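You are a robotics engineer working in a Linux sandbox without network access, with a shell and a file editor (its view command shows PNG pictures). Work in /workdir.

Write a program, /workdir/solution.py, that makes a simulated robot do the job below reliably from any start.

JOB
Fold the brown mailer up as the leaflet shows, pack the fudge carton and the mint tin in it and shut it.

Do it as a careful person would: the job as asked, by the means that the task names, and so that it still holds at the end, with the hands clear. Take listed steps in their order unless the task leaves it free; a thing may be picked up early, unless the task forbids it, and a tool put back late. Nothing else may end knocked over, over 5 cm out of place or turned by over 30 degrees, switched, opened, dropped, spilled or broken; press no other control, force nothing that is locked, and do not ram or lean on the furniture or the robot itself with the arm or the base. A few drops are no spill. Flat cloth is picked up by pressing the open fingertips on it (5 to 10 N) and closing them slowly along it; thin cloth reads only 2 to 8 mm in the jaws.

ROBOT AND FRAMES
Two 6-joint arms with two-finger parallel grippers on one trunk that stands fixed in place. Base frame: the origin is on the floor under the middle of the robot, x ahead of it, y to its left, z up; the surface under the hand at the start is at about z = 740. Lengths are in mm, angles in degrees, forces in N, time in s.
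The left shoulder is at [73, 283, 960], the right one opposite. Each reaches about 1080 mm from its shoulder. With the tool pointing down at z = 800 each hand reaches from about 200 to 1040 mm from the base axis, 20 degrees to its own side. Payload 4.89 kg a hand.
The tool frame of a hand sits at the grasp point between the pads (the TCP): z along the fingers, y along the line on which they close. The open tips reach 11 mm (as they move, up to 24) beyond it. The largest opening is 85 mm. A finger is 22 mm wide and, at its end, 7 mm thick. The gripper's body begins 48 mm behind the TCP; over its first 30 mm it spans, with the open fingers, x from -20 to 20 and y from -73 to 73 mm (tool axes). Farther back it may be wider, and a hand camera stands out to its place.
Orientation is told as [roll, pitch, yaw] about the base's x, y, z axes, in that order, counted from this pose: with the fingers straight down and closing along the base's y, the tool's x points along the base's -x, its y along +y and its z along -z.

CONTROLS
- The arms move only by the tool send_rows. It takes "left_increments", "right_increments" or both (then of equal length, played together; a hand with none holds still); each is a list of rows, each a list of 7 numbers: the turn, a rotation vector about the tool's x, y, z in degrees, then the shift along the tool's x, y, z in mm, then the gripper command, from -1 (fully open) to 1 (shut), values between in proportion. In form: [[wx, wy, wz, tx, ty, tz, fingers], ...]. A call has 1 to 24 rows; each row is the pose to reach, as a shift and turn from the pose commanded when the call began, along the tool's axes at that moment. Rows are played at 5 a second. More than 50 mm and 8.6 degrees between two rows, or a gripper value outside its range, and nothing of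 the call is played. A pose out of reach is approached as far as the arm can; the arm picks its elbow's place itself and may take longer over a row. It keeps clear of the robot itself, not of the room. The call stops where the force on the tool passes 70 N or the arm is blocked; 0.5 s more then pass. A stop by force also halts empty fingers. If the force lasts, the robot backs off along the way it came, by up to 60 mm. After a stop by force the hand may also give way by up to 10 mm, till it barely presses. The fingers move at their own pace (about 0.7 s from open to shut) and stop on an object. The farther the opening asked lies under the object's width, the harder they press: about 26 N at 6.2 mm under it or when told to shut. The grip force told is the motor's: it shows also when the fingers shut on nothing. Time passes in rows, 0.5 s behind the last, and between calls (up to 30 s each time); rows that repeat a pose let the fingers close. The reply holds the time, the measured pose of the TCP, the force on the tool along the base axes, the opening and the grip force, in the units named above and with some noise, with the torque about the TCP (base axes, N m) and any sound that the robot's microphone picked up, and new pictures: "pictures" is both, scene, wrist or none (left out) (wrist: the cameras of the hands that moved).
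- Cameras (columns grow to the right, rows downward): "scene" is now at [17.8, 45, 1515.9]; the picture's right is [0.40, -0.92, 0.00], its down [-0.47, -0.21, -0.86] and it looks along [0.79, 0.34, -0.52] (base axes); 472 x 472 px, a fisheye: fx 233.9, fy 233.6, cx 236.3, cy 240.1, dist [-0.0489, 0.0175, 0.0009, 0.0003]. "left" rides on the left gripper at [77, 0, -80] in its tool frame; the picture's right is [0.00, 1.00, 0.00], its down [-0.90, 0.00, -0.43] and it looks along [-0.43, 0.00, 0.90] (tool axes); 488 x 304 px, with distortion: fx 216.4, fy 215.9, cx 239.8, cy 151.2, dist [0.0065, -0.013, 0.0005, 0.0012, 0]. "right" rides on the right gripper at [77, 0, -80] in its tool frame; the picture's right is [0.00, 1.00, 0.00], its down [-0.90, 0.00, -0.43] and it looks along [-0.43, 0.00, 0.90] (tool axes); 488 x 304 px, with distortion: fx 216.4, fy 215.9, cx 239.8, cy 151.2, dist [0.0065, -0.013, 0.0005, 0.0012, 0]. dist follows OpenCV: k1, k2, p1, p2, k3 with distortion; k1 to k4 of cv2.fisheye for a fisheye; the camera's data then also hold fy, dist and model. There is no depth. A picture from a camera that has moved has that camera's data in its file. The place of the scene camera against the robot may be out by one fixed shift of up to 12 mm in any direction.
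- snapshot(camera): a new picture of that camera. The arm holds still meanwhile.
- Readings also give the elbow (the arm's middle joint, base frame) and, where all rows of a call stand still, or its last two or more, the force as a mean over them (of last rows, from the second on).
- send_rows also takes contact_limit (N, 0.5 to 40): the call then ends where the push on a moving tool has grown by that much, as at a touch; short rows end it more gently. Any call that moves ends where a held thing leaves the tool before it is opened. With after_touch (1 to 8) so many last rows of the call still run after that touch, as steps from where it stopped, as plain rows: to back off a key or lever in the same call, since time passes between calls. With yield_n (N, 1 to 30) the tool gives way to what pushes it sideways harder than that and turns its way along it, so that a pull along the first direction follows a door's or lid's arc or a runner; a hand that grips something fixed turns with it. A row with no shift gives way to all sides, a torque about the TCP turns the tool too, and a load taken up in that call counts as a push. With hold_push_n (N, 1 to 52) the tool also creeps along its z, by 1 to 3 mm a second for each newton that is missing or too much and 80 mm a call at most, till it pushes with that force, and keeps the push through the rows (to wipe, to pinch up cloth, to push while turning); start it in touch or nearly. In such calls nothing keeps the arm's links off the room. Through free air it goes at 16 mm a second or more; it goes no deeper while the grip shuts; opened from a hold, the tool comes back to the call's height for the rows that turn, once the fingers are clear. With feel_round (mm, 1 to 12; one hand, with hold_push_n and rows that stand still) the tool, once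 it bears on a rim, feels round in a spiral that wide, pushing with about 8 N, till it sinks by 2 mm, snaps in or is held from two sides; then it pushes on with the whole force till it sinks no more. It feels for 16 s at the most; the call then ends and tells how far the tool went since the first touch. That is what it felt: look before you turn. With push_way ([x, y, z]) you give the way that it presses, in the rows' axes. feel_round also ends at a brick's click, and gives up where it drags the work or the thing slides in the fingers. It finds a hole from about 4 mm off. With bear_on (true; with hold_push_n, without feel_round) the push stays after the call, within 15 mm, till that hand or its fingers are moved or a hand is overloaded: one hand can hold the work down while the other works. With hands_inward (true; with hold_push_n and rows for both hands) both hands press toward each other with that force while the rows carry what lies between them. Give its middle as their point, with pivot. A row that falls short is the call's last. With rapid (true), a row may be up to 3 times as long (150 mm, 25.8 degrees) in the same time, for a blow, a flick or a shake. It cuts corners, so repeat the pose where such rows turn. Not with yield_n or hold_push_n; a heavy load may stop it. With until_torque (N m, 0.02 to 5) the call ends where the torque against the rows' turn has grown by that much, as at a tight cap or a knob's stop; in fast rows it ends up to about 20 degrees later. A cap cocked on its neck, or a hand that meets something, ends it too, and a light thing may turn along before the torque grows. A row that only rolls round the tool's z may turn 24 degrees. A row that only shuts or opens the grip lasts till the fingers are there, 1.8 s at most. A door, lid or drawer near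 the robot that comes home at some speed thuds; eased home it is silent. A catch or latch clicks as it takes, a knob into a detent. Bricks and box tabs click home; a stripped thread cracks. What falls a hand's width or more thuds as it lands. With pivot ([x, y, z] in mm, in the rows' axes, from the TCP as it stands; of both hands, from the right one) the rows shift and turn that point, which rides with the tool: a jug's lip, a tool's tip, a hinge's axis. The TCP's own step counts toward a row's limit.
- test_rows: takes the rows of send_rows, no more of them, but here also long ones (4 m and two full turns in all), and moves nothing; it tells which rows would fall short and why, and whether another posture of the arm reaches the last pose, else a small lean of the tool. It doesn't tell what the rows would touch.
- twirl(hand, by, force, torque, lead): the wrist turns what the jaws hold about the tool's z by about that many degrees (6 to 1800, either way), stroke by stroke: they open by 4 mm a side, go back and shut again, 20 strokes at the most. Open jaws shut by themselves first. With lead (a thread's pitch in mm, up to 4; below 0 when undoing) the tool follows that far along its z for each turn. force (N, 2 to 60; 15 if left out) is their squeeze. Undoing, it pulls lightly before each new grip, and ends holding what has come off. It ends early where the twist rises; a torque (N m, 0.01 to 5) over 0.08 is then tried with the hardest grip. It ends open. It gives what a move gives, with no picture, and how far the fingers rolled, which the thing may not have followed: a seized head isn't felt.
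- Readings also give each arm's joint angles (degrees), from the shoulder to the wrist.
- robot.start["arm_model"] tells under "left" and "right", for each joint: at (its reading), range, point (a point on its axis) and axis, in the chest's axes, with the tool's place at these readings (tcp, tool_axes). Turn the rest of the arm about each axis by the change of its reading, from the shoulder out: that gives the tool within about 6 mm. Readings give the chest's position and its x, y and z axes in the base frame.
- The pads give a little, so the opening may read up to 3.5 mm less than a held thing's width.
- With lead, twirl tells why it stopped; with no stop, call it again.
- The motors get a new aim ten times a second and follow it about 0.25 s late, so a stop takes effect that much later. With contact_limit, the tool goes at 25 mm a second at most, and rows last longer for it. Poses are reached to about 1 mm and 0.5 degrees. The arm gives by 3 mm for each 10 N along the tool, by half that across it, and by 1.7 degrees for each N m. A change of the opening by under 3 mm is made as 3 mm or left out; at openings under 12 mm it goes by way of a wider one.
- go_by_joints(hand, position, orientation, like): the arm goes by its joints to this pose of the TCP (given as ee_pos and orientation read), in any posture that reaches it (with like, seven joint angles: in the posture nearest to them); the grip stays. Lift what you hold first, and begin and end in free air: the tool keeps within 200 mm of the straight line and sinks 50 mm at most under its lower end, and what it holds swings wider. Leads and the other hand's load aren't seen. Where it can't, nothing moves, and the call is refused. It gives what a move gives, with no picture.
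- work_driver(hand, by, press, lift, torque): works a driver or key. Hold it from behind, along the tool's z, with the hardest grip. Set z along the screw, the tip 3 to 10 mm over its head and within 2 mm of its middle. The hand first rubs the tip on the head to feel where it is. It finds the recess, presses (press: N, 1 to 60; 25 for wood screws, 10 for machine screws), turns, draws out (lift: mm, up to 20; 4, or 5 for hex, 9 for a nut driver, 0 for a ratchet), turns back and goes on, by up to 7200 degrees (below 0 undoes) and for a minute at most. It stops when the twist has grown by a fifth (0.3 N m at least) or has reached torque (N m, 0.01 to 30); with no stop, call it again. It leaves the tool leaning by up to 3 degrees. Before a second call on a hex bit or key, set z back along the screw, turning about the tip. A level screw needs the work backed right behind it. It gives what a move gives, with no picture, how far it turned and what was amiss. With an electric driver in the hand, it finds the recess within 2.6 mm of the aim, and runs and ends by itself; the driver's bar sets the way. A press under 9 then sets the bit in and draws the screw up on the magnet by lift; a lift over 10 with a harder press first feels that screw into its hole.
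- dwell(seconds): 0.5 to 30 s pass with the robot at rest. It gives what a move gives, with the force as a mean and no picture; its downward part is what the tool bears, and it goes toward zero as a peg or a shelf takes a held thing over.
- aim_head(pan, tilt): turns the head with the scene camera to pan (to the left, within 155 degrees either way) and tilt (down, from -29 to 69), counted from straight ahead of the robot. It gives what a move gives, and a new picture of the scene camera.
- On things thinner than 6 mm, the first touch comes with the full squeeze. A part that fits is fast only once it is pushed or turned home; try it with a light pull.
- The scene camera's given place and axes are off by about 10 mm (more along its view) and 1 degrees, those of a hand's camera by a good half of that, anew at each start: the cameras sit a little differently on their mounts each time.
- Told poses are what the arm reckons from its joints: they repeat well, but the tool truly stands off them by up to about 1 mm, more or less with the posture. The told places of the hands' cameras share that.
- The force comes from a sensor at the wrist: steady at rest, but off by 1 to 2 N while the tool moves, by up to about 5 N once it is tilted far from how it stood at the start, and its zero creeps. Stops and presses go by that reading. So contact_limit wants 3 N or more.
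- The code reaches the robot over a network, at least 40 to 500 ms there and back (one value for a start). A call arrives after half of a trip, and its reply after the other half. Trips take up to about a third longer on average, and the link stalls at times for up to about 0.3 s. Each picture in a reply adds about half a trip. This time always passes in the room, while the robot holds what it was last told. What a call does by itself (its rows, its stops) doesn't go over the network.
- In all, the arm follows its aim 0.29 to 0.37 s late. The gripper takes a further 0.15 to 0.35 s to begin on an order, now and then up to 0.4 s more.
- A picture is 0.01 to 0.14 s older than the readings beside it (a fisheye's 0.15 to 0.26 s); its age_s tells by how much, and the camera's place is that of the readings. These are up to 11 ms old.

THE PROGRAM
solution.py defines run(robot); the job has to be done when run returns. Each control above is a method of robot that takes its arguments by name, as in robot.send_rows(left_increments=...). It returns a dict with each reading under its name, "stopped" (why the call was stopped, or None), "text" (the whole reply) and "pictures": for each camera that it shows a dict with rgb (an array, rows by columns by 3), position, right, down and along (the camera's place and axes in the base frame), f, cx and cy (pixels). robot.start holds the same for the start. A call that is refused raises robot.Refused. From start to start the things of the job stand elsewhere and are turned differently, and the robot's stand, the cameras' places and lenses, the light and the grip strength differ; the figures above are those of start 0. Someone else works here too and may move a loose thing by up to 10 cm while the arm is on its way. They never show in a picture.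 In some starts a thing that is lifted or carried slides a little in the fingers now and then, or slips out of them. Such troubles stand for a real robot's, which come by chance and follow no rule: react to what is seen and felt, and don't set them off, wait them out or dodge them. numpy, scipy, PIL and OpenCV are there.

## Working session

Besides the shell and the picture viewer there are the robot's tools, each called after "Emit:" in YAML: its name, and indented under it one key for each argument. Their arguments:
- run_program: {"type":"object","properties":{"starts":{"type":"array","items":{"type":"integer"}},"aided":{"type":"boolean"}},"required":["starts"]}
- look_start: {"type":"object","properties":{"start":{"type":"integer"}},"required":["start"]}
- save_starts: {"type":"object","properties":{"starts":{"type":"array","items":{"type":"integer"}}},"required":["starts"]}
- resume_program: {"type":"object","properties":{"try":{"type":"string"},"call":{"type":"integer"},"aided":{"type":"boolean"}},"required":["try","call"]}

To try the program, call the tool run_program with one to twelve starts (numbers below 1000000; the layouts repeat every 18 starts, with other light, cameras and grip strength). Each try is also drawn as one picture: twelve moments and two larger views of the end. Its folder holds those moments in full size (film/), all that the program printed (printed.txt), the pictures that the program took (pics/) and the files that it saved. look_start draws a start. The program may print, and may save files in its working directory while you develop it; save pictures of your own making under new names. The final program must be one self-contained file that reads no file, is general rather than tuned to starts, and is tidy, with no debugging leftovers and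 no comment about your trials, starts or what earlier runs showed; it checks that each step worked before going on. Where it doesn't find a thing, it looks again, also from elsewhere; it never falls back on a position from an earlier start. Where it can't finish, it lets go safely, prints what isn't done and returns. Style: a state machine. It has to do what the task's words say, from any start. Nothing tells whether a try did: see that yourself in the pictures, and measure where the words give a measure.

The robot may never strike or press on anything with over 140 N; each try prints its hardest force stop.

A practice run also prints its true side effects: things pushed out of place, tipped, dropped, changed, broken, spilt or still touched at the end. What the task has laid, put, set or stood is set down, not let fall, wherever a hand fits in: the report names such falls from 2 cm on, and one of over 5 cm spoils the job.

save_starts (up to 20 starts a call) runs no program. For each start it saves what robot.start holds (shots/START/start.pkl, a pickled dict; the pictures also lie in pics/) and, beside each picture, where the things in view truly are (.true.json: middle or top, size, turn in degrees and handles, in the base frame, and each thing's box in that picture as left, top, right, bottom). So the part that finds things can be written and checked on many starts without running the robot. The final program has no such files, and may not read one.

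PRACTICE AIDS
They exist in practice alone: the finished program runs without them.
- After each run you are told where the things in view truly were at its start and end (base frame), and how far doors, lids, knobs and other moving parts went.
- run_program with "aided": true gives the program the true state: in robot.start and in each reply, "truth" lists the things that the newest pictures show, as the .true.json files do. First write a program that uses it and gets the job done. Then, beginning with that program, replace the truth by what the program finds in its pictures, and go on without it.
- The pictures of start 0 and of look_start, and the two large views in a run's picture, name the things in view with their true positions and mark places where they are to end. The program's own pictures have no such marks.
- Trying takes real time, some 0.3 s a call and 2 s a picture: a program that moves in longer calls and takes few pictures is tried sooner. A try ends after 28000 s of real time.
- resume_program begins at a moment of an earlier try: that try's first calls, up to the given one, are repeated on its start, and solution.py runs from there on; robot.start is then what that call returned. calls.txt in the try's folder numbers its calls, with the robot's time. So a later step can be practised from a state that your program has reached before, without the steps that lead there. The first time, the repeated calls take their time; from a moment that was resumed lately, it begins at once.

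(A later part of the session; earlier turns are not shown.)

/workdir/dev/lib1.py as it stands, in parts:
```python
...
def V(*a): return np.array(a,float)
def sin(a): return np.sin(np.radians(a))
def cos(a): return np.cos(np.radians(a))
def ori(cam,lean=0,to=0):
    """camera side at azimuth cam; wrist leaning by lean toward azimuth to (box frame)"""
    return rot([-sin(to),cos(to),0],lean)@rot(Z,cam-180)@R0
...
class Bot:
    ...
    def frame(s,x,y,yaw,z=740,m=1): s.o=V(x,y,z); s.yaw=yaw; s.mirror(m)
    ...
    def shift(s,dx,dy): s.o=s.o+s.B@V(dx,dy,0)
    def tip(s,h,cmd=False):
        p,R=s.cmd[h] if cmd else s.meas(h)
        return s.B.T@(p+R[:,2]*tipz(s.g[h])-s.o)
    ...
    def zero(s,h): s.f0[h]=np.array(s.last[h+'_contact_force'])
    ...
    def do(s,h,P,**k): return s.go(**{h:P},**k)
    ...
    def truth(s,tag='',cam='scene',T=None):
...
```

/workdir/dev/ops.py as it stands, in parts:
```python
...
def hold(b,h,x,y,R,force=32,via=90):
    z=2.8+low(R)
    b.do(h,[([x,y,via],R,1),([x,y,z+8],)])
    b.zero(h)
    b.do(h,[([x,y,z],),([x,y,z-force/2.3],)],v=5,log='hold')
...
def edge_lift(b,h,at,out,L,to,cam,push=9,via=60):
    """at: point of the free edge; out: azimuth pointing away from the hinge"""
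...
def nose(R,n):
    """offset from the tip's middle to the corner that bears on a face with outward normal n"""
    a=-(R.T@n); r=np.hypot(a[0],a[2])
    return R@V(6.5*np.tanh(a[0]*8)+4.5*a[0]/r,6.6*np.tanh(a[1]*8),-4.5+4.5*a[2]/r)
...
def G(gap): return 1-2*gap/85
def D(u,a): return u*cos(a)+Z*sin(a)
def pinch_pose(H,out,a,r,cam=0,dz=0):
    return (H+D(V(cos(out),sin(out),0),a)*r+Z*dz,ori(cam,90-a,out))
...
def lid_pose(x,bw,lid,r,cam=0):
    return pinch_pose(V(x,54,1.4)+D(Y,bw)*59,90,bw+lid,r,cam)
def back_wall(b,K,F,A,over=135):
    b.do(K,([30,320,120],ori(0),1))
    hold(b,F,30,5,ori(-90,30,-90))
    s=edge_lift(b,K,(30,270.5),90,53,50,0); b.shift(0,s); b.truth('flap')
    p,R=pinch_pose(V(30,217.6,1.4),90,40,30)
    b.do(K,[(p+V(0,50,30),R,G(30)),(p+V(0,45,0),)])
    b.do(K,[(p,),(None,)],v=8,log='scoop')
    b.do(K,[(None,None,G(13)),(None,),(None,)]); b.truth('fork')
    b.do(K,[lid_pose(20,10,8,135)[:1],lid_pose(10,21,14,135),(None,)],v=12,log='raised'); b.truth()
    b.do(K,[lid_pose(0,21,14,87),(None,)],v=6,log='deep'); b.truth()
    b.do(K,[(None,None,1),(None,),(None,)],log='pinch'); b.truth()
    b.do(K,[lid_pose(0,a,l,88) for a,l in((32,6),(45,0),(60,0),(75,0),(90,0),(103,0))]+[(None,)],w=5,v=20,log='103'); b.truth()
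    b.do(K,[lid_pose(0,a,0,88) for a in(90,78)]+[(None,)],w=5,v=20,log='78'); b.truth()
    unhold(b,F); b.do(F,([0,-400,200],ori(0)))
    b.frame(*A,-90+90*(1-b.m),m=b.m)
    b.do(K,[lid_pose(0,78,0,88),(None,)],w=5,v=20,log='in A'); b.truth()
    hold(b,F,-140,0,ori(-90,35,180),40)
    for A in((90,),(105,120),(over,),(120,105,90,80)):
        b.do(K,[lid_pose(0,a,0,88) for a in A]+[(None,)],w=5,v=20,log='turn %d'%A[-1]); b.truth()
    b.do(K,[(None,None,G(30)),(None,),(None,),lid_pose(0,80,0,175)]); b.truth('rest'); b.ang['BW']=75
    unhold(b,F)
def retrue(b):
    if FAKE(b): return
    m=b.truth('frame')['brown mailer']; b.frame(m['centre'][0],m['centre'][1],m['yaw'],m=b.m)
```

Emit:
run_program:
  starts: [0]
  aided: true

```text
start 0: the program ran to its end; ended at 111 s after 67 calls; force stops 0; side effects: none; picture: runs/014_start0/film.png
truly, at the start (base frame, mm): brown mailer middle [685.0, 101.0, 741.0], turned 168.0 degrees; fudge carton middle [743.0, 352.0, 749.0], turned 175.0 degrees; brown mailer inside top [684.0, 97.0, 743.0], turned 168.0 degrees; mint tin middle [812.0, -246.0, 749.0], turned 172.0 degrees; brown mailer tuck flap middle [632.0, -137.0, 741.0], turned to -0.0 degrees (shut 90.0, open 0.0); brown mailer left lid wing middle [745.0, -83.0, 741.0], turned to 0.0 degrees (shut 90.0, open 0.0); brown mailer lid middle [649.0, -61.0, 741.0], turned to -0.0 degrees (shut 90.0, open 0.0); brown mailer right front ear middle [596.0, 204.0, 741.0], turned to -0.0 degrees (shut 90.0, open 0.0); brown mailer front wall middle [703.0, 182.0, 741.0], turned to 0.0 degrees (shut 90.0, open 0.0); brown mailer left back ear middle [773.0, -3.0, 741.0], turned to 0.0 degrees (shut 90.0, open 0.0); brown mailer right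 lid wing middle [553.0, -40.0, 741.0], turned to 0.0 degrees (shut 90.0, open 0.0); brown mailer back wall middle [667.0, 19.0, 741.0], turned to -0.0 degrees (shut 90.0, open 0.0); brown mailer right outer wall middle [570.0, 126.0, 741.0], turned to -0.0 degrees (shut 90.0, open 0.0); brown mailer left front ear middle [809.0, 158.0, 741.0], turned to -0.0 degrees (shut 90.0, open 0.0); brown mailer right wall top middle [538.0, 133.0, 741.0], turned to -0.0 degrees (shut 90.0, open 0.0); brown mailer right inner wall middle [506.0, 140.0, 741.0], turned to -0.0 degrees (shut 90.0, open 0.0)
truly, at the end (base frame, mm): brown mailer middle [547.0, -73.0, 742.0], turned -91.0 degrees; fudge carton middle [743.0, 352.0, 749.0], turned 175.0 degrees; brown mailer inside top [551.0, -73.0, 743.0], turned -91.0 degrees; mint tin middle [825.0, -251.0, 749.0], turned 178.0 degrees; brown mailer left lid wing middle [674.0, 24.0, 805.0], turned to 0.4 degrees (shut 90.0, open 0.0); brown mailer left back ear middle [629.0, 35.0, 747.0], turned to -0.8 degrees (shut 90.0, open 0.0); brown mailer tuck flap middle [694.0, -75.0, 880.0], turned to 3.1 degrees (shut 90.0, open 0.0); brown mailer left wall top middle [548.0, 78.0, 742.0], turned to 1.3 degrees (shut 90.0, open 0.0); brown mailer left outer wall middle [548.0, 45.0, 742.0], turned to -0.0 degrees (shut 90.0, open 0.0); brown mailer left inner wall middle [549.0, 110.0, 743.0], turned to 1.3 degrees (shut 90.0, open 0.0); brown mailer left front ear middle [485.0, 37.0, 768.0], turned to -1.1 degrees (shut 90.0, open 0.0); brown mailer lid middle [673.0, -74.0, 804.0], turned to 61.7 degrees (shut 90.0, open 0.0); brown mailer back wall middle [630.0, -74.0, 748.0], turned to 12.0 degrees (shut 90.0, open 0.0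); brown mailer front wall middle [484.0, -72.0, 769.0], turned to 73.4 degrees (shut 90.0, open 0.0); brown mailer right lid wing middle [672.0, -173.0, 805.0], turned to 0.4 degrees (shut 90.0, open 0.0); brown mailer right back ear middle [627.0, -182.0, 748.0], turned to 0.5 degrees (shut 90.0, open 0.0)
truly, parts that move: brown mailer tuck flap turns from 90 (shut) to 0 (open) degrees: -0 at the start, -15.2 to 49.9 on the way, 3.1 at the end; brown mailer left lid wing turns from 90 (shut) to 0 (open) degrees: 0 at the start, 0 to 0.4 on the way, 0.4 at the end; brown mailer lid turns from 90 (shut) to 0 (open) degrees: -0 at the start, -0 to 124.2 on the way, 61.7 at the end; brown mailer right front ear turns from 90 (shut) to 0 (open) degrees: -0 at the start, -9.6 to -0 on the way, -1.1 at the end; brown mailer front wall turns from 90 (shut) to 0 (open) degrees: 0 at the start, 0 to 142.5 on the way, 73.4 at the end; brown mailer left back ear turns from 90 (shut) to 0 (open) degrees: 0 at the start, -8.1 to 0.2 on the way, -0.8 at the end; brown mailer right lid wing turns from 90 (shut) to 0 (open) degrees: 0 at the start, 0 to 0.4 on the way, 0.4 at the end; brown mailer back wall turns from 90 (shut) to 0 (open) degrees: -0 at the start, -0 to 42.3 on the way, 12 at the end
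0 TF=21
[37] scoop R tip[ 30.3 240.5  20.6] cmd[ 30.  240.6  20.7] F[-0.4  0.1 -0.1] gap 29.9  
  TRUTH fork (array([-1. ,  2.4,  1. ]), 0.0, 0) BW=2 FW=74 LFE=-1 LOW=0 L=2 RBE=0 RFE=-1 RIW=-0 RLW=0 ROW=0 RWT=-0 TF=24
[40] raised R tip[  9.7 219.5  99.4] cmd[ 10.  219.7 100. ] F[ 0.3 -1.2 -0.6] gap 13.3  
  TRUTH  (array([-1. ,  2.4,  1. ]), 0.0, 0) BW=16 FW=74 LFE=-1 LLW=0 LOW=0 L=12 RBE=0 RFE=-1 RLW=0 ROW=0 RWT=-0 TF=26
[42] deep R tip[ -2.1 196.8  81.2] cmd[ -0.  180.3  72.4] F[ 1.9 35.8 20.4] gap 19.1  
  TRUTH  (array([-3. , -8.6,  1. ]), 2.0, 0) BW=-0 FW=74 LFE=-1 LLW=0 LOW=0 L=29 RBE=0 RFE=-1 RLW=0 ROW=0 RWT=-0 TF=42
[44] pinch R tip[ -2.2 197.   80.9] cmd[ -0.  180.3  72.4] F[ 0.7 36.2 20.3] gap 19.1  
  TRUTH  (array([-3. , -8.6,  1. ]), 2.0, 0) BW=-0 FW=74 LFE=-1 LLW=0 LOW=0 L=29 RBE=0 RFE=-1 RLW=0 ROW=0 RWT=-0 TF=43
[46] 103 R tip[  2.2  20.8 144.2] cmd[ -0.   20.9 144.6] F[6.1 3.8 0.5] gap 7.6  
  TRUTH  (array([-3. , -6.6,  1. ]), 3.0, 0) BW=42 FW=74 LFE=-1 LLW=0 LOW=0 L=84 RBE=0 RFE=-1 RLW=0 ROW=0 RWT=-0 TF=-15
[48] 78 R tip[ -1.4  85.5 146.2] cmd[ -0.   84.6 145.2] F[-4.3 -0.2  1.4] gap 7.2  
  TRUTH  (array([-3. , -6.6,  1. ]), 3.0, 0) BW=21 FW=74 LFE=-1 LLW=0 LOW=0 L=79 RBE=0 RFE=-1 RLW=0 ROW=0 RWT=-0 TF=-15
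[52] in A R tip[ -0.4  84.9 144.5] cmd[  0.   84.6 145.2] F[ 0.5 -0.5  0.3] gap 2.9  
  TRUTH  (array([ -8., -63.,   2.]), 0.0, 1) BW=20 FW=73 LBE=0 LLW=0 LOW=-0 LWT=0 L=50 RBE=0 RLW=0 ROW=0 RWT=0 TF=7
[55] hold L tip[-141.3    1.8    5. ] cmd[-140.     0.   -10.8] F[-2.6 -8.2 37.7] gap 0.0  
[56] turn 90 R tip[ -0.5  54.  147.7] cmd[ -0.   54.  148.4] F[-1.1  1.1 -4. ] gap 3.2  
  TRUTH  (array([ -8., -63.,   8.]), -1.0, 1) BW=15 FW=73 LBE=-8 LFE=-1 LIW=1 LLW=0 LOW=-5 LWT=4 L=72 RBE=0 RLW=0 TF=3
[58] turn 120 R tip[ -0.1 -18.7 128.5] cmd[ -0.  -19.5 128.7] F[-1.8  3.5 -1.8] gap 3.2  
  TRUTH  (array([ -8., -63.,   7.]), -1.0, 1) BW=15 FW=73 LBE=-8 LFE=-1 LIW=1 LLW=0 LOW=-5 LWT=4 L=108 RBE=0 RLW=0 TF=-1
[60] turn 135 R tip[ -0.4 -48.7 104.5] cmd[  0.  -49.9 105.3] F[-2.6  4.4 -2.4] gap 3.2  
  TRUTH  (array([ -8., -64.,   6.]), -1.0, 1) BW=15 FW=73 LBE=-8 LFE=-1 LIW=1 LLW=0 LOW=-5 LWT=4 L=124 RFE=-1 RLW=0 TF=-4
[62] turn 80 R tip[ -0.4  79.  144.3] cmd[  0.   79.5 146.2] F[-2.5 -2.  -4.2] gap 3.2  
  TRUTH  (array([ -8., -63.,   9.]), -1.0, 2) BW=15 FW=73 LBE=-7 LFE=-1 LIW=2 LLW=0 LOW=-4 LWT=4 L=62 RBE=0 RLW=0 TF=4
  TRUTH rest (array([ -8., -63.,   5.]), -1.0, 4) BW=9 FW=73 LBE=-0 LFE=-1 LIW=1 LLW=0 LOW=-0 LWT=1 L=62 RBE=0 RLW=0 TF=3
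```

```bash
cd /workdir; head -30 runs/014_start0/printed.txt | cut -c1-190
```

```text
frame [685.0, 101.0, 741.0] -192.55429515387297
[3] hold R tip[29.9 30.1  2.7] cmd[30.  30.  -9.4] F[ 5.3  4.4 24.2] gap 0.0  
[5] push L tip[  30.3 -114.5    0.2] cmd[  30.  -109.7   -0.5] F[  1.9 -13.1   2.1] gap 0.0  
[6] lifted L tip[ 30.3 -94.6  44.2] cmd[ 30.3 -90.9  41. ] F[  0.8 -10.6   5.6] gap 0.0  
  TRUTH lift (array([-0.7, -1.3,  1. ]), 0.6, 0) BW=0 FW=20 LBE=0 LFE=0 LOW=0 L=-0 RBE=0 RFE=0 RIW=-0 RLW=0 ROW=0 RWT=-0
[10] scoop L tip[ 30.5 -74.2  21.5] cmd[ 30.  -73.8  21.2] F[ 1.5 -1.8  0.3] gap 32.8  
  TRUTH scoop (array([-0.7, -1.3,  1. ]), 0.6, 0) BW=0 FW=31 LBE=0 LFE=0 LOW=0 L=-0 RBE=0 RFE=0 RIW=-0 RLW=0 ROW=0 RWT=-0
[12] pinch L tip[ 29.9 -75.1  21.1] cmd[ 30.  -73.8  21.2] F[ 0.7 -2.9  1.1] gap 3.2  
  TRUTH pinch (array([-0.7, -1.3,  1. ]), 0.6, 0) BW=0 FW=45 LBE=0 LFE=0 LOW=0 L=-0 RBE=0 RFE=0 RIW=-0 RLW=0 ROW=0 RWT=-0
[16] turn 90 L tip[ 29.6 -54.2  29.1] cmd[ 30.  -54.   27.9] F[-0.3 -0.3  2.4] gap 2.9  
  TRUTH  (array([-0.9, -0.3,  2. ]), 0.6, 0) BW=-0 FW=89 LBE=0 LFE=0 LIW=-0 LOW=0 LWT=-0 RBE=0 RFE=0 RIW=-0 ROW=0 RWT=-0
[18] turn 120 L tip[ 29.7 -39.3  25.5] cmd[ 30.  -40.   24.1] F[-0.1 -0.5  3.2] gap 2.9  
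  TRUTH  (array([-0.1,  0.9,  2. ]), 0.6, 0) BW=0 FW=120 LBE=0 LFE=0 LOW=0 LWT=-0 L=0 RBE=0 RFE=0 RIW=-0 ROW=0 RWT=-0
[20] turn 145 L tip[ 29.1 -30.6  19.1] cmd[ 30.  -31.1  16. ] F[-0.4 -1.8  9.5] gap 4.0  
  TRUTH  (array([-0.3,  1.8,  1. ]), 0.6, 0) BW=0 FW=142 LBE=0 LFE=-10 LOW=0 LWT=0 L=0 RBE=0 RFE=-10 RIW=-0 ROW=0 RWT=0
[22] turn 80 L tip[ 29.7 -59.   28.9] cmd[ 30.  -58.9  27.5] F[3.1 0.1 9.5] gap 2.9  
  TRUTH  (array([ 0.1, -0.1,  2. ]), 0.6, 0) BW=-0 FW=80 LBE=0 LFE=-1 LIW=0 LOW=0 LWT=0 RBE=0 RFE=-1 RIW=-0 ROW=0 RWT=0
  TRUTH rest (array([0., 0., 2.]), 0.0, 0) BW=-0 FW=74 LBE=0 LFE=-1 LOW=-0 LWT=0 RBE=0 RFE=-1 RIW=-0 RLW=0 ROW=0 RWT=-0
  TRUTH frame (array([0., 0., 2.]), 0.0, 0) BW=-0 FW=74 LBE=0 LFE=-1 LOW=-0 LWT=0 RBE=0 RFE=-1 RIW=-0 RLW=0 ROW=0 RWT=-0
[30] hold L tip[29.6  4.9  7.8] cmd[30.   5.  -7.3] F[ 8.7 -3.5 30.2] gap 0.0  
[32] push R tip[ 29.9 272.8   0.3] cmd[ 30.  268.2  -0.5] F[-1.4 14.6  0.1] gap 0.0  
[33] lifted R tip[ 29.8 254.4  40.4] cmd[ 29.9 251.   37.2] F[-1.8  9.6  5.4] gap 0.0  
  TRUTH flap (array([-1. ,  2.4,  1. ]), 0.0, 0) BW=-0 FW=74 LFE=-1 LOW=0 L=0 RBE=0 RFE=-1 RIW=-0 RLW=0 ROW=0 RWT=-0 TF=21
[37] scoop R tip[ 30.3 240.5  20.6] cmd[ 30.  240.6  20.7] F[-0.4  0.1 -0.1] gap 29.9  
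  TRUTH fork (array([-1. ,  2.4,  1. ]), 0.0, 0) BW=2 FW=74 LFE=-1 LOW=0 L=2 RBE=0 RFE=-1 RIW=-0 RLW=0 ROW=0 RWT=-0 TF=24
[40] raised R tip[  9.7 219.5  99.4] cmd[ 10.  219.7 100. ] F[ 0.3 -1.2 -0.6] gap 13.3  
  TRUTH  (array([-1. ,  2.4,  1. ]), 0.0, 0) BW=16 FW=74 LFE=-1 LLW=0 LOW=0 L=12 RBE=0 RFE=-1 RLW=0 ROW=0 RWT=-0 TF=26
[42] deep R tip[ -2.1 196.8  81.2] cmd[ -0.  180.3  72.4] F[ 1.9 35.8 20.4] gap 19.1  
  TRUTH  (array([-3. , -8.6,  1. ]), 2.0, 0) BW=-0 FW=74 LFE=-1 LLW=0 LOW=0 L=29 RBE=0 RFE=-1 RLW=0 ROW=0 RWT=-0 TF=42
[44] pinch R tip[ -2.2 197.   80.9] cmd[ -0.  180.3  72.4] F[ 0.7 36.2 20.3] gap 19.1  
```

```bash
cd /workdir/dev; grep -n "" ../runs/014_start0/calls.txt | sed -n 22,38p | tr '\n' ';'; python3 - <<'E'
s=open('ops.py').read()
a=s.index("def back_wall"); e=s.index("    b.do(K,[lid_pose(0,a,l,88)")
s=s[:a]+'''def flap_pose(x,bw,lid,tf,r,cam=0):
    return pinch_pose(V(x,54,1.4)+D(Y,bw)*59+D(Y,bw+lid)*104.6,90,bw+lid+tf,r,cam)
def back_wall(b,K,F,A,over=135,first=True):
    if first:
        b.do(K,([30,320,120],ori(0),1))
        hold(b,F,30,5,ori(-90,30,-90))
        s=edge_lift(b,K,(30,270.5),90,53,50,0); b.shift(0,s); b.truth('flap')
    p,R=flap_pose(30,0,0,40,30)
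    b.do(K,[(p+V(0,50,30),R,G(30)),(p+V(0,45,0),)])
    b.do(K,[(p,),(None,)],v=8,log='scoop')
    b.do(K,[(None,None,1),(None,),(None,)]); b.truth('pinched')
    b.do(K,[flap_pose(30,*a,30) for a in((8,6,24),(16,12,8),(24,18,-12))]+[(None,)],v=12,log='raised'); b.truth()
    b.do(K,[flap_pose(30,22,13,0,30),(None,None,G(13)),(None,),(None,)]); b.truth('fork')
    b.do(K,[lid_pose(15,22,13,105),(None,)],v=6,log='deep'); b.truth()
    b.do(K,[lid_pose(0,22,13,87),(None,)],v=6,log='deep'); b.truth()
    b.do(K,[(None,None,1),(None,),(None,)],log='pinch'); b.truth()
'''+s[e:]
s=s.replace("for a,l in((32,6),(45,0),(60,0),(75,0),(90,0),(103,0))]+[(None,)],w=5,v=20,log='103'); b.truth()","for a,l in((32,6),(45,0),(60,0))]+[(None,)],w=5,v=20,log='60'); b.truth()\n    b.do(K,[lid_pose(0,a,0,88) for a in(75,90,103)]+[(None,)],w=5,v=20,log='103'); b.truth()")
open('ops.py','w').write(s)
E
cat > e2.py <<'E'
def run(robot):
    b=Bot(robot); b.frame(660,-120,180); retrue(b)
    back_wall(b,'right','left',(610,-80))
E
./mk lib1.py model.py ops.py e2.py
```

```text
22:22 36.3 s snapshot;23:23 39.9 s send_rows;24:24 40.0 s snapshot;25:25 43.0 s send_rows;26:26 45.4 s send_rows;27:27 45.5 s snapshot;28:28 45.7 s snapshot;29:29 47.3 s send_rows;30:30 50.8 s send_rows;31:31 52.5 s send_rows;32:32 54.1 s send_rows;33:33 56.4 s send_rows;34:34 59.7 s send_rows;35:35 62.1 s send_rows;36:36 62.2 s snapshot;37:37 64.7 s send_rows;38:38 66.8 s send_rows;
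```

Emit:
resume_program:
  try: "014_start0"
  call: 27
  aided: true

```text
start 0: the program ran to its end; ended at 117 s after 46 calls; force stops 0; side effects: none; picture: runs/015_start0/film.png
truly, at the start (base frame, mm): brown mailer middle [685.0, 101.0, 741.0], turned 168.0 degrees; fudge carton middle [743.0, 352.0, 749.0], turned 175.0 degrees; brown mailer inside top [684.0, 97.0, 743.0], turned 168.0 degrees; mint tin middle [812.0, -246.0, 749.0], turned 172.0 degrees; brown mailer tuck flap middle [632.0, -137.0, 741.0], turned to -0.0 degrees (shut 90.0, open 0.0); brown mailer left lid wing middle [745.0, -83.0, 741.0], turned to 0.0 degrees (shut 90.0, open 0.0); brown mailer lid middle [649.0, -61.0, 741.0], turned to -0.0 degrees (shut 90.0, open 0.0); brown mailer right front ear middle [596.0, 204.0, 741.0], turned to -0.0 degrees (shut 90.0, open 0.0); brown mailer front wall middle [703.0, 182.0, 741.0], turned to 0.0 degrees (shut 90.0, open 0.0); brown mailer left back ear middle [773.0, -3.0, 741.0], turned to 0.0 degrees (shut 90.0, open 0.0); brown mailer right lid wing middle [553.0, -40.0, 741.0], turned to 0.0 degrees (shut 90.0, open 0.0); brown mailer back wall middle [667.0, 19.0, 741.0], turned to -0.0 degrees (shut 90.0, open 0.0); brown mailer right outer wall middle [570.0, 126.0, 741.0], turned to -0.0 degrees (shut 90.0, open 0.0); brown mailer left front ear middle [809.0, 158.0, 741.0], turned to -0.0 degrees (shut 90.0, open 0.0); brown mailer right wall top middle [538.0, 133.0, 741.0], turned to -0.0 degrees (shut 90.0, open 0.0); brown mailer right inner wall middle [506.0, 140.0, 741.0], turned to -0.0 degrees (shut 90.0, open 0.0)
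truly, at the end (base frame, mm): brown mailer middle [605.0, -78.0, 742.0], turned -90.0 degrees; fudge carton middle [743.0, 352.0, 749.0], turned 175.0 degrees; brown mailer inside top [609.0, -78.0, 743.0], turned -90.0 degrees; mint tin middle [825.0, -251.0, 749.0], turned 178.0 degrees; brown mailer tuck flap middle [741.0, -78.0, 912.0], turned to 4.9 degrees (shut 90.0, open 0.0); brown mailer left wall top middle [605.0, 73.0, 742.0], turned to 0.4 degrees (shut 90.0, open 0.0); brown mailer left inner wall middle [605.0, 105.0, 742.0], turned to 0.5 degrees (shut 90.0, open 0.0); brown mailer left back ear middle [672.0, 30.0, 767.0], turned to 0.0 degrees (shut 90.0, open 0.0); brown mailer left outer wall middle [605.0, 40.0, 742.0], turned to -0.0 degrees (shut 90.0, open 0.0); brown mailer left front ear middle [543.0, 30.0, 768.0], turned to -1.1 degrees (shut 90.0, open 0.0); brown mailer left lid wing middle [709.0, 20.0, 842.0], turned to 0.0 degrees (shut 90.0, open 0.0); brown mailer lid middle [709.0, -78.0, 841.0], turned to 1.1 degrees (shut 90.0, open 0.0); brown mailer right lid wing middle [709.0, -177.0, 842.0], turned to 0.4 degrees (shut 90.0, open 0.0); brown mailer back wall middle [673.0, -78.0, 768.0], turned to 62.9 degrees (shut 90.0, open 0.0); brown mailer front wall middle [543.0, -78.0, 770.0], turned to 74.1 degrees (shut 90.0, open 0.0); brown mailer right back ear middle [672.0, -187.0, 767.0], turned to 0.3 degrees (shut 90.0, open 0.0)
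truly, parts that move: brown mailer tuck flap turns from 90 (shut) to 0 (open) degrees: -0 at the start, -7.4 to 49.9 on the way, 4.9 at the end; brown mailer left lid wing turns from 90 (shut) to 0 (open) degrees: 0 at the start, 0 to 0 on the way, 0 at the end; brown mailer lid turns from 90 (shut) to 0 (open) degrees: -0 at the start, -1.1 to 11.4 on the way, 1.1 at the end; brown mailer right front ear turns from 90 (shut) to 0 (open) degrees: -0 at the start, -9.6 to -0 on the way, -1.1 at the end; brown mailer front wall turns from 90 (shut) to 0 (open) degrees: 0 at the start, 0 to 142.5 on the way, 74.1 at the end; brown mailer left back ear turns from 90 (shut) to 0 (open) degrees: 0 at the start, 0 to 0 on the way, 0 at the end; brown mailer right lid wing turns from 90 (shut) to 0 (open) degrees: 0 at the start, 0 to 0.4 on the way, 0.4 at the end; brown mailer back wall turns from 90 (shut) to 0 (open) degrees: -0 at the start, -0 to 130.8 on the way, 62.9 at the end
 LFE=-1 LOW=0 L=7 RBE=0 RFE=-1 RIW=-0 RLW=0 ROW=0 RWT=-0 TF=8
[18] deep R tip[ 15.  194.8  83.3] cmd[ 15.  194.7  83.7] F[ 1.2 -0.2 -0.6] gap 13.3  
  TRUTH  (array([-1. ,  4.2,  1. ]), 0.0, 0) BW=25 FW=74 LFE=-1 LLW=0 LOW=0 L=7 RBE=0 RFE=-1 RLW=0 ROW=0 RWT=-0 TF=8
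[20] deep R tip[  0.6 181.3  74.1] cmd[ -0.  180.   73.4] F[4.1 5.  3.3] gap 13.3  
  TRUTH  (array([-2. ,  4.2,  1. ]), 0.0, 0) BW=24 FW=74 LFE=-1 LLW=0 LOW=0 L=8 RBE=0 RFE=-1 RLW=0 ROW=0 RWT=-0 TF=8
[22] pinch R tip[ -0.3 181.7  73.8] cmd[ -0.  180.   73.4] F[3.4 5.8 4.5] gap 2.9  
  TRUTH  (array([-2. ,  4.2,  1. ]), 0.0, 0) BW=24 FW=74 LFE=-1 LLW=0 LOW=0 L=11 RBE=0 RFE=-1 RLW=0 ROW=0 RWT=-0 TF=-1
[24] 60 R tip[ -0.4 127.8 128. ] cmd[ -0.  127.5 128.7] F[-1.1  1.6 -1.5] gap 3.2  
  TRUTH  (array([-2. ,  4.2,  1. ]), 0.0, 0) BW=60 FW=74 LFE=-1 LLW=0 LOW=0 L=2 RBE=0 RFE=-1 RLW=0 ROW=0 RWT=-0 TF=-2
[26] 103 R tip[  0.2  21.9 141.6] cmd[ -0.   20.9 144.6] F[ 0.7  3.9 -3.1] gap 3.2  
  TRUTH  (array([-2. ,  4.2,  1. ]), 0.0, 0) BW=104 FW=74 LBE=0 LFE=-1 LLW=0 L=0 RBE=0 RFE=-1 RLW=0 ROW=0 RWT=-0 TF=-1
[28] 78 R tip[ -0.5  84.5 143.9] cmd[ -0.   84.6 145.2] F[-2.   0.5 -5.1] gap 2.9  
  TRUTH  (array([-2. ,  4.2,  1. ]), 0.0, 0) BW=80 FW=74 LFE=-1 LLW=0 LOW=0 L=-1 RBE=0 RFE=-1 RLW=0 ROW=0 RWT=-0 TF=-0
[32] in A R tip[  0.2  84.7 145.2] cmd[  0.   84.6 145.2] F[-0.  -0.1  0.2] gap 2.9  
  TRUTH  (array([-2., -5.,  3.]), 0.0, 2) BW=71 FW=74 LBE=0 LFE=-1 LLW=0 LOW=0 L=4 RBE=0 RFE=-1 RLW=0 ROW=0 TF=1
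[35] hold L tip[-139.    -0.2    4.3] cmd[-140.     0.   -10.8] F[-0.1 -9.9 37.8] gap 0.0  
[36] turn 90 R tip[ -0.5  53.5 147.9] cmd[ -0.   54.  148.4] F[-1.6 -0.3 -1.5] gap 3.2  
  TRUTH  (array([-2., -5.,  3.]), 0.0, 0) BW=85 FW=74 LBE=0 LFE=-1 LIW=0 LLW=0 LOW=-1 LWT=1 L=4 RBE=0 RLW=0 TF=1
[38] turn 120 R tip[  0.1 -20.1 129.7] cmd[ -0.  -19.5 128.7] F[-0.8  1.3  1.4] gap 2.9  
  TRUTH  (array([-2., -5.,  2.]), 0.0, 0) BW=115 FW=74 LBE=0 LFE=-1 LIW=0 LLW=0 LOW=0 LWT=0 L=5 RFE=-1 RLW=0 TF=1
[40] turn 135 R tip[  0.2 -51.9 106.6] cmd[  0.  -49.9 105.3] F[-1.4 -1.7  3.7] gap 2.9  
  TRUTH  (array([-2., -5.,  1.]), 0.0, 0) BW=131 FW=74 LBE=0 LFE=-1 LIW=0 LLW=0 LOW=-0 LWT=0 L=5 RFE=-1 RLW=0 TF=0
[42] turn 80 R tip[  0.5  79.5 145.9] cmd[  0.   79.5 146.2] F[ 0.4 -2.2 -2.3] gap 2.9  
  TRUTH  (array([-2., -5.,  3.]), 0.0, 0) BW=76 FW=74 LBE=0 LFE=-1 LIW=0 LLW=0 LOW=-2 LWT=2 L=3 RBE=0 RLW=0 TF=1
  TRUTH rest (array([-2., -5.,  2.]), 0.0, 0) BW=63 FW=74 LBE=0 LFE=-1 LIW=0 LLW=0 LOW=-0 LWT=0 L=1 RBE=0 RLW=0 TF=5
```

```bash
cd /workdir/dev
rm NOTES_tmp
cat > ops2.py <<'E'
def ear_pose(sy,wall,e,R,r=35,up=18):
    u=V(0,sy,0); w=wall+0.33*(8.4+0.42*e)*cos(e)*up/r*(e>0)
    d=D(u,w); n=D(u,w+90); along=X*cos(e)+n*sin(e); out=X*sin(e)-n*cos(e)
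    return (V(84.9,54*sy,1.4)+d*up+along*r+out*1.4-nose(R,out),R)
def ear(b,h,sy,wall,over=155):
    R=ori(-90,45,0); p,_=ear_pose(sy,wall,-12,R,38)
    b.do(h,[(p+V(45,0,60),R,1),(p+V(30,0,5),),(p,)],v=25)
    b.do(h,[ear_pose(sy,wall,e,R,r) for e,r in((0,38),(20,38),(40,38),(60,38),(80,36),(100,32),(120,32),(135,34),(over,36))]+[(None,)],v=10,log='ear'); b.truth()
    b.do(h,[ear_pose(sy,wall,e,R,r) for e,r in((135,34),(120,32),(100,32),(80,36),(60,38))]+[([150,sy*10,70],)],v=15); b.truth('rest')
def chain(a,t,r):
    """point on the outer face of the inner wall and that face's normal"""
    n=D(X,a+t-90)
    return V(88.2,0,1.4)+D(X,a)*59.1+D(X,a+t/2)*6.7+D(X,a+t)*r+n*1.4,n
def inner_tip(p,lean,gap,side):
    """pose that puts an edge of the inner finger's end at p (side 1: its back, 0: its pad)"""
    R=ori(-90,lean,0)
    return (p+D(X,-lean)*(gap/2+6.6*side),R,G(gap))
def side_wall(b,h):
    R=ori(-90)
    b.do(h,[([225,0,60],R,1),([225,0,4],)]); b.zero(h)
    b.do(h,[([225,0,-.5],),(None,),([212+6.7-8,0,-.5],),(None,)],v=4,log='push')
    b.do(h,[(V(151,0,0)+D(X,a)*(61-4.5)+X*6.7,) for a in np.linspace(0,50,13)[1:]]+[(None,)],v=6,log='lifted'); b.truth()
    for P in(((8,55,55,0,0,1),(20,60,52,0,0,1)),((32,62,50,5,0,1),(45,65,48,10,0,1)),((58,68,48,15,0,1),(70,70,48,20,0,1)),((80,74,48,20,0,1),(90,78,48,20,0,1))):
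        b.do(h,[inner_tip(chain(a,t,r)[0],l,g,s) for a,t,r,l,g,s in P]+[(None,)],v=6,log=str(P[-1])); b.truth()
    b.do(h,[inner_tip(chain(90,78,48)[0],20,g,1) for g in(9,18,27,36,45,54,54,54,54)],v=6,log='open'); b.truth()
    for t,l in((95,17),(115,12),(135,8),(155,4),(170,0),(180,0)):
        p=chain(90,t,45)[0]; g=(90.5-p[0])/cos(l)
        b.do(h,[inner_tip(p,l,g,0),(None,),(None,)],v=6,log=str(t)); b.truth()
    b.do(h,[(None,None,G(5)),(None,),(None,),(None,)],log='squeeze'); b.truth()
    b.do(h,[(None,None,G(25)),(None,),(None,),(None,),(b.tip(h,True)+Z*80,)],log='off'); b.truth()
E
cat > e3.py <<'E'
def run(robot):
    b=Bot(robot); b.frame(605,-78,-90); retrue(b); b.ang=dict(FW=74,BW=63)
    b.do('right',[([0,60,300],ori(0)),([200,0,250],ori(-90,20,0),1)])
    hold(b,'left',-35,-5,ori(180,25,180))
    b.ang['RFE']=None; ear(b,'right',-1,74); b.ang['RFE']=82
    b.ang['RBE']=None; ear(b,'right',1,63); b.ang['RBE']=82
    side_wall(b,'right')
E
./mk lib1.py model.py ops.py ops2.py e3.py; python3 off.py 0 | grep -v step; tail -3 ../runs/015_start0/calls.txt
```

```text
   CHECK call 3: 14 Llink-FW+6
   CHECK call 4: 14 Llink-FW+6
   CHECK call 5: 14 Llink-FW+6
   CHECK call 6: 14 Llink-FW+6
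   CHECK call 7: 14 Llink-FW+6
   CHECK call 8: 10 Rbox-RLW+6
   CHECK call 9: 14 Llink-FW+6
   CHECK call 10: 14 Llink-FW+6
   CHECK call 11: 14 Llink-FW+6
   CHECK call 12: 14 Llink-FW+6
   CHECK call 13: 14 Llink-FW+6
   CHECK call 14: 14 Llink-FW+6
   CHECK call 15: 14 Llink-FW+6
   CHECK call 16: 14 Llink-FW+6
   CHECK call 17: 14 Llink-FW+6
   CHECK call 18: 14 Llink-FW+6
   CHECK call 19: 14 Llink-FW+6
   CHECK call 20: 14 Llink-FW+6
   CHECK call 21: 13 Rknuckle-RFE+6
   CHECK call 22: 10 Rknuckle-RFE+6
   CHECK call 23: 9 Rknuckle-RFE+6
   CHECK call 24: 7 Rknuckle-RFE+6
   CHECK call 25: 14 Llink-FW+6
worst (np.float64(7.271358838873641), 'Rknuckle-RFE+6', 24) t 69 {'left': array([ 21.,  44.,   0.,  99., 152.,  67., -67.]), 'right': array([ 12.,  25.,   0., 103., 128.,  90.,  12.])}
71 114.8 s send_rows
72 114.9 s snapshot
73 116.7 s send_rows
```

Emit:
resume_program:
  try: "015_start0"
  call: 73
  aided: true

```text
start 0: the program ran to its end; ended at 187 s after 44 calls; force stops 0; side effects: gran mailer is still touched; picture: runs/016_start0/film.png
truly, at the start (base frame, mm): brown mailer middle [685.0, 101.0, 741.0], turned 168.0 degrees; fudge carton middle [743.0, 352.0, 749.0], turned 175.0 degrees; brown mailer inside top [684.0, 97.0, 743.0], turned 168.0 degrees; mint tin middle [812.0, -246.0, 749.0], turned 172.0 degrees; brown mailer tuck flap middle [632.0, -137.0, 741.0], turned to -0.0 degrees (shut 90.0, open 0.0); brown mailer left lid wing middle [745.0, -83.0, 741.0], turned to 0.0 degrees (shut 90.0, open 0.0); brown mailer lid middle [649.0, -61.0, 741.0], turned to -0.0 degrees (shut 90.0, open 0.0); brown mailer right front ear middle [596.0, 204.0, 741.0], turned to -0.0 degrees (shut 90.0, open 0.0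); brown mailer front wall middle [703.0, 182.0, 741.0], turned to 0.0 degrees (shut 90.0, open 0.0); brown mailer left back ear middle [773.0, -3.0, 741.0], turned to 0.0 degrees (shut 90.0, open 0.0); brown mailer right lid wing middle [553.0, -40.0, 741.0], turned to 0.0 degrees (shut 90.0, open 0.0); brown mailer back wall middle [667.0, 19.0, 741.0], turned to -0.0 degrees (shut 90.0, open 0.0); brown mailer right outer wall middle [570.0, 126.0, 741.0], turned to -0.0 degrees (shut 90.0, open 0.0); brown mailer left front ear middle [809.0, 158.0, 741.0], turned to -0.0 degrees (shut 90.0, open 0.0); brown mailer right wall top middle [538.0, 133.0, 741.0], turned to -0.0 degrees (shut 90.0, open 0.0); brown mailer right inner wall middle [506.0, 140.0, 741.0], turned to -0.0 degrees (shut 90.0, open 0.0)
truly, at the end (base frame, mm): brown mailer middle [605.0, -79.0, 741.0], turned -91.0 degrees; brown mailer inside top [609.0, -79.0, 743.0], turned -91.0 degrees; mint tin middle [825.0, -251.0, 749.0], turned 178.0 degrees; brown mailer front wall middle [542.0, -78.0, 769.0], turned to 72.1 degrees (shut 90.0, open 0.0); brown mailer left outer wall middle [607.0, 39.0, 742.0], turned to 0.0 degrees (shut 90.0, open 0.0); brown mailer left front ear middle [543.0, 31.0, 768.0], turned to -1.1 degrees (shut 90.0, open 0.0); brown mailer back wall middle [677.0, -79.0, 765.0], turned to 52.9 degrees (shut 90.0, open 0.0); brown mailer right front ear middle [563.0, -170.0, 775.0], turned to 73.0 degrees (shut 90.0, open 0.0); brown mailer right back ear middle [656.0, -168.0, 778.0], turned to 81.5 degrees (shut 90.0, open 0.0); brown mailer left back ear middle [678.0, 29.0, 764.0], turned to 0.0 degrees (shut 90.0, open 0.0); brown mailer left wall top middle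 [607.0, 72.0, 742.0], turned to 0.3 degrees (shut 90.0, open 0.0); brown mailer right outer wall middle [604.0, -197.0, 742.0], turned to 0.0 degrees (shut 90.0, open 0.0); brown mailer right lid wing middle [725.0, -179.0, 831.0], turned to 0.4 degrees (shut 90.0, open 0.0); brown mailer right wall top middle [603.0, -229.0, 742.0], turned to -0.0 degrees (shut 90.0, open 0.0); brown mailer left inner wall middle [608.0, 105.0, 742.0], turned to 0.4 degrees (shut 90.0, open 0.0); brown mailer lid middle [726.0, -80.0, 831.0], turned to 0.9 degrees (shut 90.0, open 0.0)
truly, parts that move: brown mailer tuck flap turns from 90 (shut) to 0 (open) degrees: -0 at the start, -7.4 to 49.9 on the way, 4.9 at the end; brown mailer left lid wing turns from 90 (shut) to 0 (open) degrees: 0 at the start, 0 to 0 on the way, 0 at the end; brown mailer lid turns from 90 (shut) to 0 (open) degrees: -0 at the start, -1.1 to 11.4 on the way, 0.9 at the end; brown mailer right front ear turns from 90 (shut) to 0 (open) degrees: -0 at the start, -1.1 to 159.3 on the way, 73 at the end; brown mailer front wall turns from 90 (shut) to 0 (open) degrees: 0 at the start, 0 to 79.5 on the way, 72.1 at the end; brown mailer left back ear turns from 90 (shut) to 0 (open) degrees: 0 at the start, 0 to 0 on the way, 0 at the end; brown mailer right lid wing turns from 90 (shut) to 0 (open) degrees: 0 at the start, 0 to 0.4 on the way, 0.4 at the end; brown mailer back wall turns from 90 (shut) to 0 (open) degrees: -0 at the start, -0 to 130.8 on the way, 52.9 at the end
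3 RIW=-0 RLW=0 ROW=0 RWT=-0
[21] (45, 65, 48, 10, 0, 1) R tip[123.7  -0.8  95.1] cmd[122.8  -0.   94.2] F[-0.3 -0.3 -0.6] gap 0.0  
  TRUTH  (array([0., 1., 1.]), 0.0, 0) BW=53 FW=66 LBE=0 LFE=-1 LIW=0 LOW=0 LWT=0 RBE=82 RFE=83 RIW=-0 RLW=0 ROW=0 RWT=-0
[23] (70, 70, 48, 20, 0, 1) R tip[77.8 -0.7 94.1] cmd[77.  -0.  93.1] F[-0.4  0.  -0.6] gap 0.0  
  TRUTH  (array([0., 1., 1.]), 0.0, 0) BW=53 FW=66 LBE=0 LFE=-1 LIW=0 LOW=0 LWT=0 L=1 RBE=82 RFE=83 RLW=0 ROW=0 RWT=-0
[25] (90, 78, 48, 20, 0, 1) R tip[44.9 -1.  75.2] cmd[43.5 -0.  74.8] F[-0.3  0.   0.3] gap 0.0  
  TRUTH  (array([0., 1., 1.]), 0.0, 0) BW=53 FW=66 LBE=0 LFE=-1 LIW=0 LOW=0 LWT=0 L=1 RBE=82 RFE=83 RLW=0 ROW=0 RWT=-0
[27] open R tip[70.2 -0.7 66.8] cmd[68.9 -0.  65.6] F[-0.6  0.4 -0.6] gap 54.0  
  TRUTH  (array([0., 1., 1.]), 0.0, 0) BW=53 FW=66 LBE=0 LFE=-1 LIW=0 LOW=0 LWT=0 RBE=82 RFE=83 RIW=-0 RLW=0 ROW=0 RWT=-0
[29] 95 R tip[65.9 -1.1 55.2] cmd[64.4 -0.  54.5] F[-1.3 -0.3 -0.4] gap 54.0  
  TRUTH  (array([0., 1., 1.]), 0.0, 0) BW=53 FW=66 LBE=0 LFE=-1 LIW=0 LOW=0 LWT=0 RBE=82 RFE=83 RIW=-0 RLW=0 ROW=0 RWT=-0
[31] 115 R tip[67.1 -0.9 41.7] cmd[65.8 -0.  41.1] F[-0.5  0.4 -0.4] gap 50.8  
  TRUTH  (array([0., 1., 1.]), 0.0, 0) BW=53 FW=66 LBE=0 LFE=-1 LIW=0 LOW=0 LWT=0 RBE=82 RFE=83 RIW=-0 RLW=0 ROW=0 RWT=-0
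[33] 135 R tip[71.4 -0.5 30.7] cmd[69.9 -0.  29.3] F[0.1 2.4 0.5] gap 42.1  
  TRUTH  (array([0., 1., 1.]), 0.0, 0) BW=53 FW=68 LBE=0 LFE=-1 LIW=0 LOW=0 LWT=0 RBE=82 RFE=82 RIW=-0 RLW=0 ROW=0 RWT=-0
[35] 155 R tip[77.3  2.  23.4] cmd[75.9 -0.  20.7] F[0.7 8.5 3.8] gap 29.5  
  TRUTH  (array([0., 1., 1.]), 0.0, 0) BW=53 FW=74 LBE=0 LFE=-1 LIW=0 LOW=0 LWT=0 RBE=82 RFE=82 RIW=-0 RLW=0 ROW=0 RWT=-0
[37] 170 R tip[82.7  2.1 20.4] cmd[81.4 -0.  17. ] F[1.3 9.  4.1] gap 18.7  
  TRUTH  (array([0., 0., 1.]), 0.0, 0) BW=53 FW=77 LBE=0 LFE=-1 LIW=0 LOW=0 LWT=0 RBE=82 RFE=81 RIW=-0 RLW=0 ROW=0 RWT=-0
[39] 180 R tip[86.8  2.2 18.3] cmd[85.3 -0.  15.5] F[1.5 9.2 3.3] gap 11.2  
  TRUTH  (array([0., 0., 1.]), -1.0, 0) BW=53 FW=79 LBE=0 LFE=-1 LIW=0 LOW=0 LWT=0 RBE=82 RFE=81 RIW=-0 RLW=0 ROW=0 RWT=-0
[41] squeeze R tip[87.4  2.6 18.1] cmd[85.3 -0.  15.5] F[1.3 8.4 3.4] gap 4.3  
  TRUTH  (array([ 1., -0.,  1.]), -1.0, 0) BW=53 FW=80 LBE=0 LFE=-1 LIW=0 LOW=0 LWT=0 RBE=82 RFE=85 RIW=-0 RLW=0 ROW=0 RWT=-0
[43] off R tip[86.2 -1.1 96.2] cmd[85.3 -0.  95.5] F[-0.6  0.5 -1. ] gap 25.2  
  TRUTH  (array([ 1., -0.,  1.]), -1.0, 0) BW=53 FW=72 LBE=0 LFE=-1 LIW=0 LOW=0 LWT=0 L=1 RBE=82 RFE=73 RLW=0 ROW=0 RWT=-0
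```

```bash
cd /workdir; head -22 runs/016_start0/printed.txt | cut -c1-170
```

```text
  TRUTH frame (array([0., 0., 2.]), 0.0, 0) BW=63 FW=74 LBE=0 LFE=-1 LIW=0 LLW=0 LOW=-0 LWT=0 L=1 RBE=0 RFE=-1 RLW=0 TF=5
[4] hold L tip[-34.7  -4.8   7.1] cmd[-35.   -5.   -7.9] F[-3.9 -8.9 33.1] gap 0.0  
[6] ear R tip[ 53.1 -38.   24.2] cmd[ 51.9 -37.3  23.3] F[-0.8  0.4 -0.2] gap 0.0  
  TRUTH  (array([0., 0., 1.]), 0.0, 0) BW=63 FW=66 LBE=0 LFE=-1 LIW=0 LOW=0 LWT=0 L=1 RBE=0 RFE=159 RIW=-0 ROW=0 RWT=-0
  TRUTH rest (array([0., 0., 1.]), 0.0, 0) BW=63 FW=66 LBE=0 LFE=-1 LOW=0 LWT=0 L=1 RBE=0 RFE=83 RIW=-0 RLW=0 ROW=0 RWT=-0
[11] ear R tip[50.  41.8 28.2] cmd[48.9 42.4 27.8] F[ 0.6 -1.4 -0.6] gap 0.0  
  TRUTH  (array([0., 0., 1.]), 0.0, 0) BW=53 FW=66 LBE=0 LFE=-1 LOW=0 LWT=0 L=1 RBE=156 RFE=83 RIW=-0 RLW=0 ROW=0 RWT=-0
  TRUTH rest (array([0., 0., 1.]), 0.0, 0) BW=53 FW=66 LBE=0 LFE=-1 LIW=0 LOW=0 LWT=0 RBE=82 RFE=83 RIW=-0 RLW=0 ROW=0 RWT=-0
[16] push R tip[213.1   0.1   2.9] cmd[210.7  -0.   -0.5] F[2.4 1.2 4.3] gap 0.0  
[17] lifted R tip[194.9  -1.5  44.5] cmd[194.   -0.   43.3] F[-0.1  0.  -0.1] gap 0.0  
  TRUTH  (array([0., 1., 1.]), 0.0, 0) BW=53 FW=66 LBE=0 LFE=-1 LIW=0 LOW=0 LWT=0 L=1 RBE=82 RFE=83 RIW=-0 ROW=0 RWT=-0
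[19] (20, 60, 52, 0, 0, 1) R tip[166.6  -0.9  78.8] cmd[165.1  -0.   77.7] F[-0.1  1.1 -0.8] gap 0.0  
  TRUTH  (array([0., 1., 1.]), 0.0, 0) BW=53 FW=66 LBE=0 LFE=-1 LIW=0 LOW=0 LWT=0 RBE=82 RFE=83 RIW=-0 RLW=0 ROW=0 RWT=-0
[21] (45, 65, 48, 10, 0, 1) R tip[123.7  -0.8  95.1] cmd[122.8  -0.   94.2] F[-0.3 -0.3 -0.6] gap 0.0  
  TRUTH  (array([0., 1., 1.]), 0.0, 0) BW=53 FW=66 LBE=0 LFE=-1 LIW=0 LOW=0 LWT=0 RBE=82 RFE=83 RIW=-0 RLW=0 ROW=0 RWT=-0
[23] (70, 70, 48, 20, 0, 1) R tip[77.8 -0.7 94.1] cmd[77.  -0.  93.1] F[-0.4  0.  -0.6] gap 0.0  
  TRUTH  (array([0., 1., 1.]), 0.0, 0) BW=53 FW=66 LBE=0 LFE=-1 LIW=0 LOW=0 LWT=0 L=1 RBE=82 RFE=83 RLW=0 ROW=0 RWT=-0
[25] (90, 78, 48, 20, 0, 1) R tip[44.9 -1.  75.2] cmd[43.5 -0.  74.8] F[-0.3  0.   0.3] gap 0.0  
  TRUTH  (array([0., 1., 1.]), 0.0, 0) BW=53 FW=66 LBE=0 LFE=-1 LIW=0 LOW=0 LWT=0 L=1 RBE=82 RFE=83 RLW=0 ROW=0 RWT=-0
[27] open R tip[70.2 -0.7 66.8] cmd[68.9 -0.  65.6] F[-0.6  0.4 -0.6] gap 54.0  
  TRUTH  (array([0., 1., 1.]), 0.0, 0) BW=53 FW=66 LBE=0 LFE=-1 LIW=0 LOW=0 LWT=0 RBE=82 RFE=83 RIW=-0 RLW=0 ROW=0 RWT=-0
[29] 95 R tip[65.9 -1.1 55.2] cmd[64.4 -0.  54.5] F[-1.3 -0.3 -0.4] gap 54.0  
```

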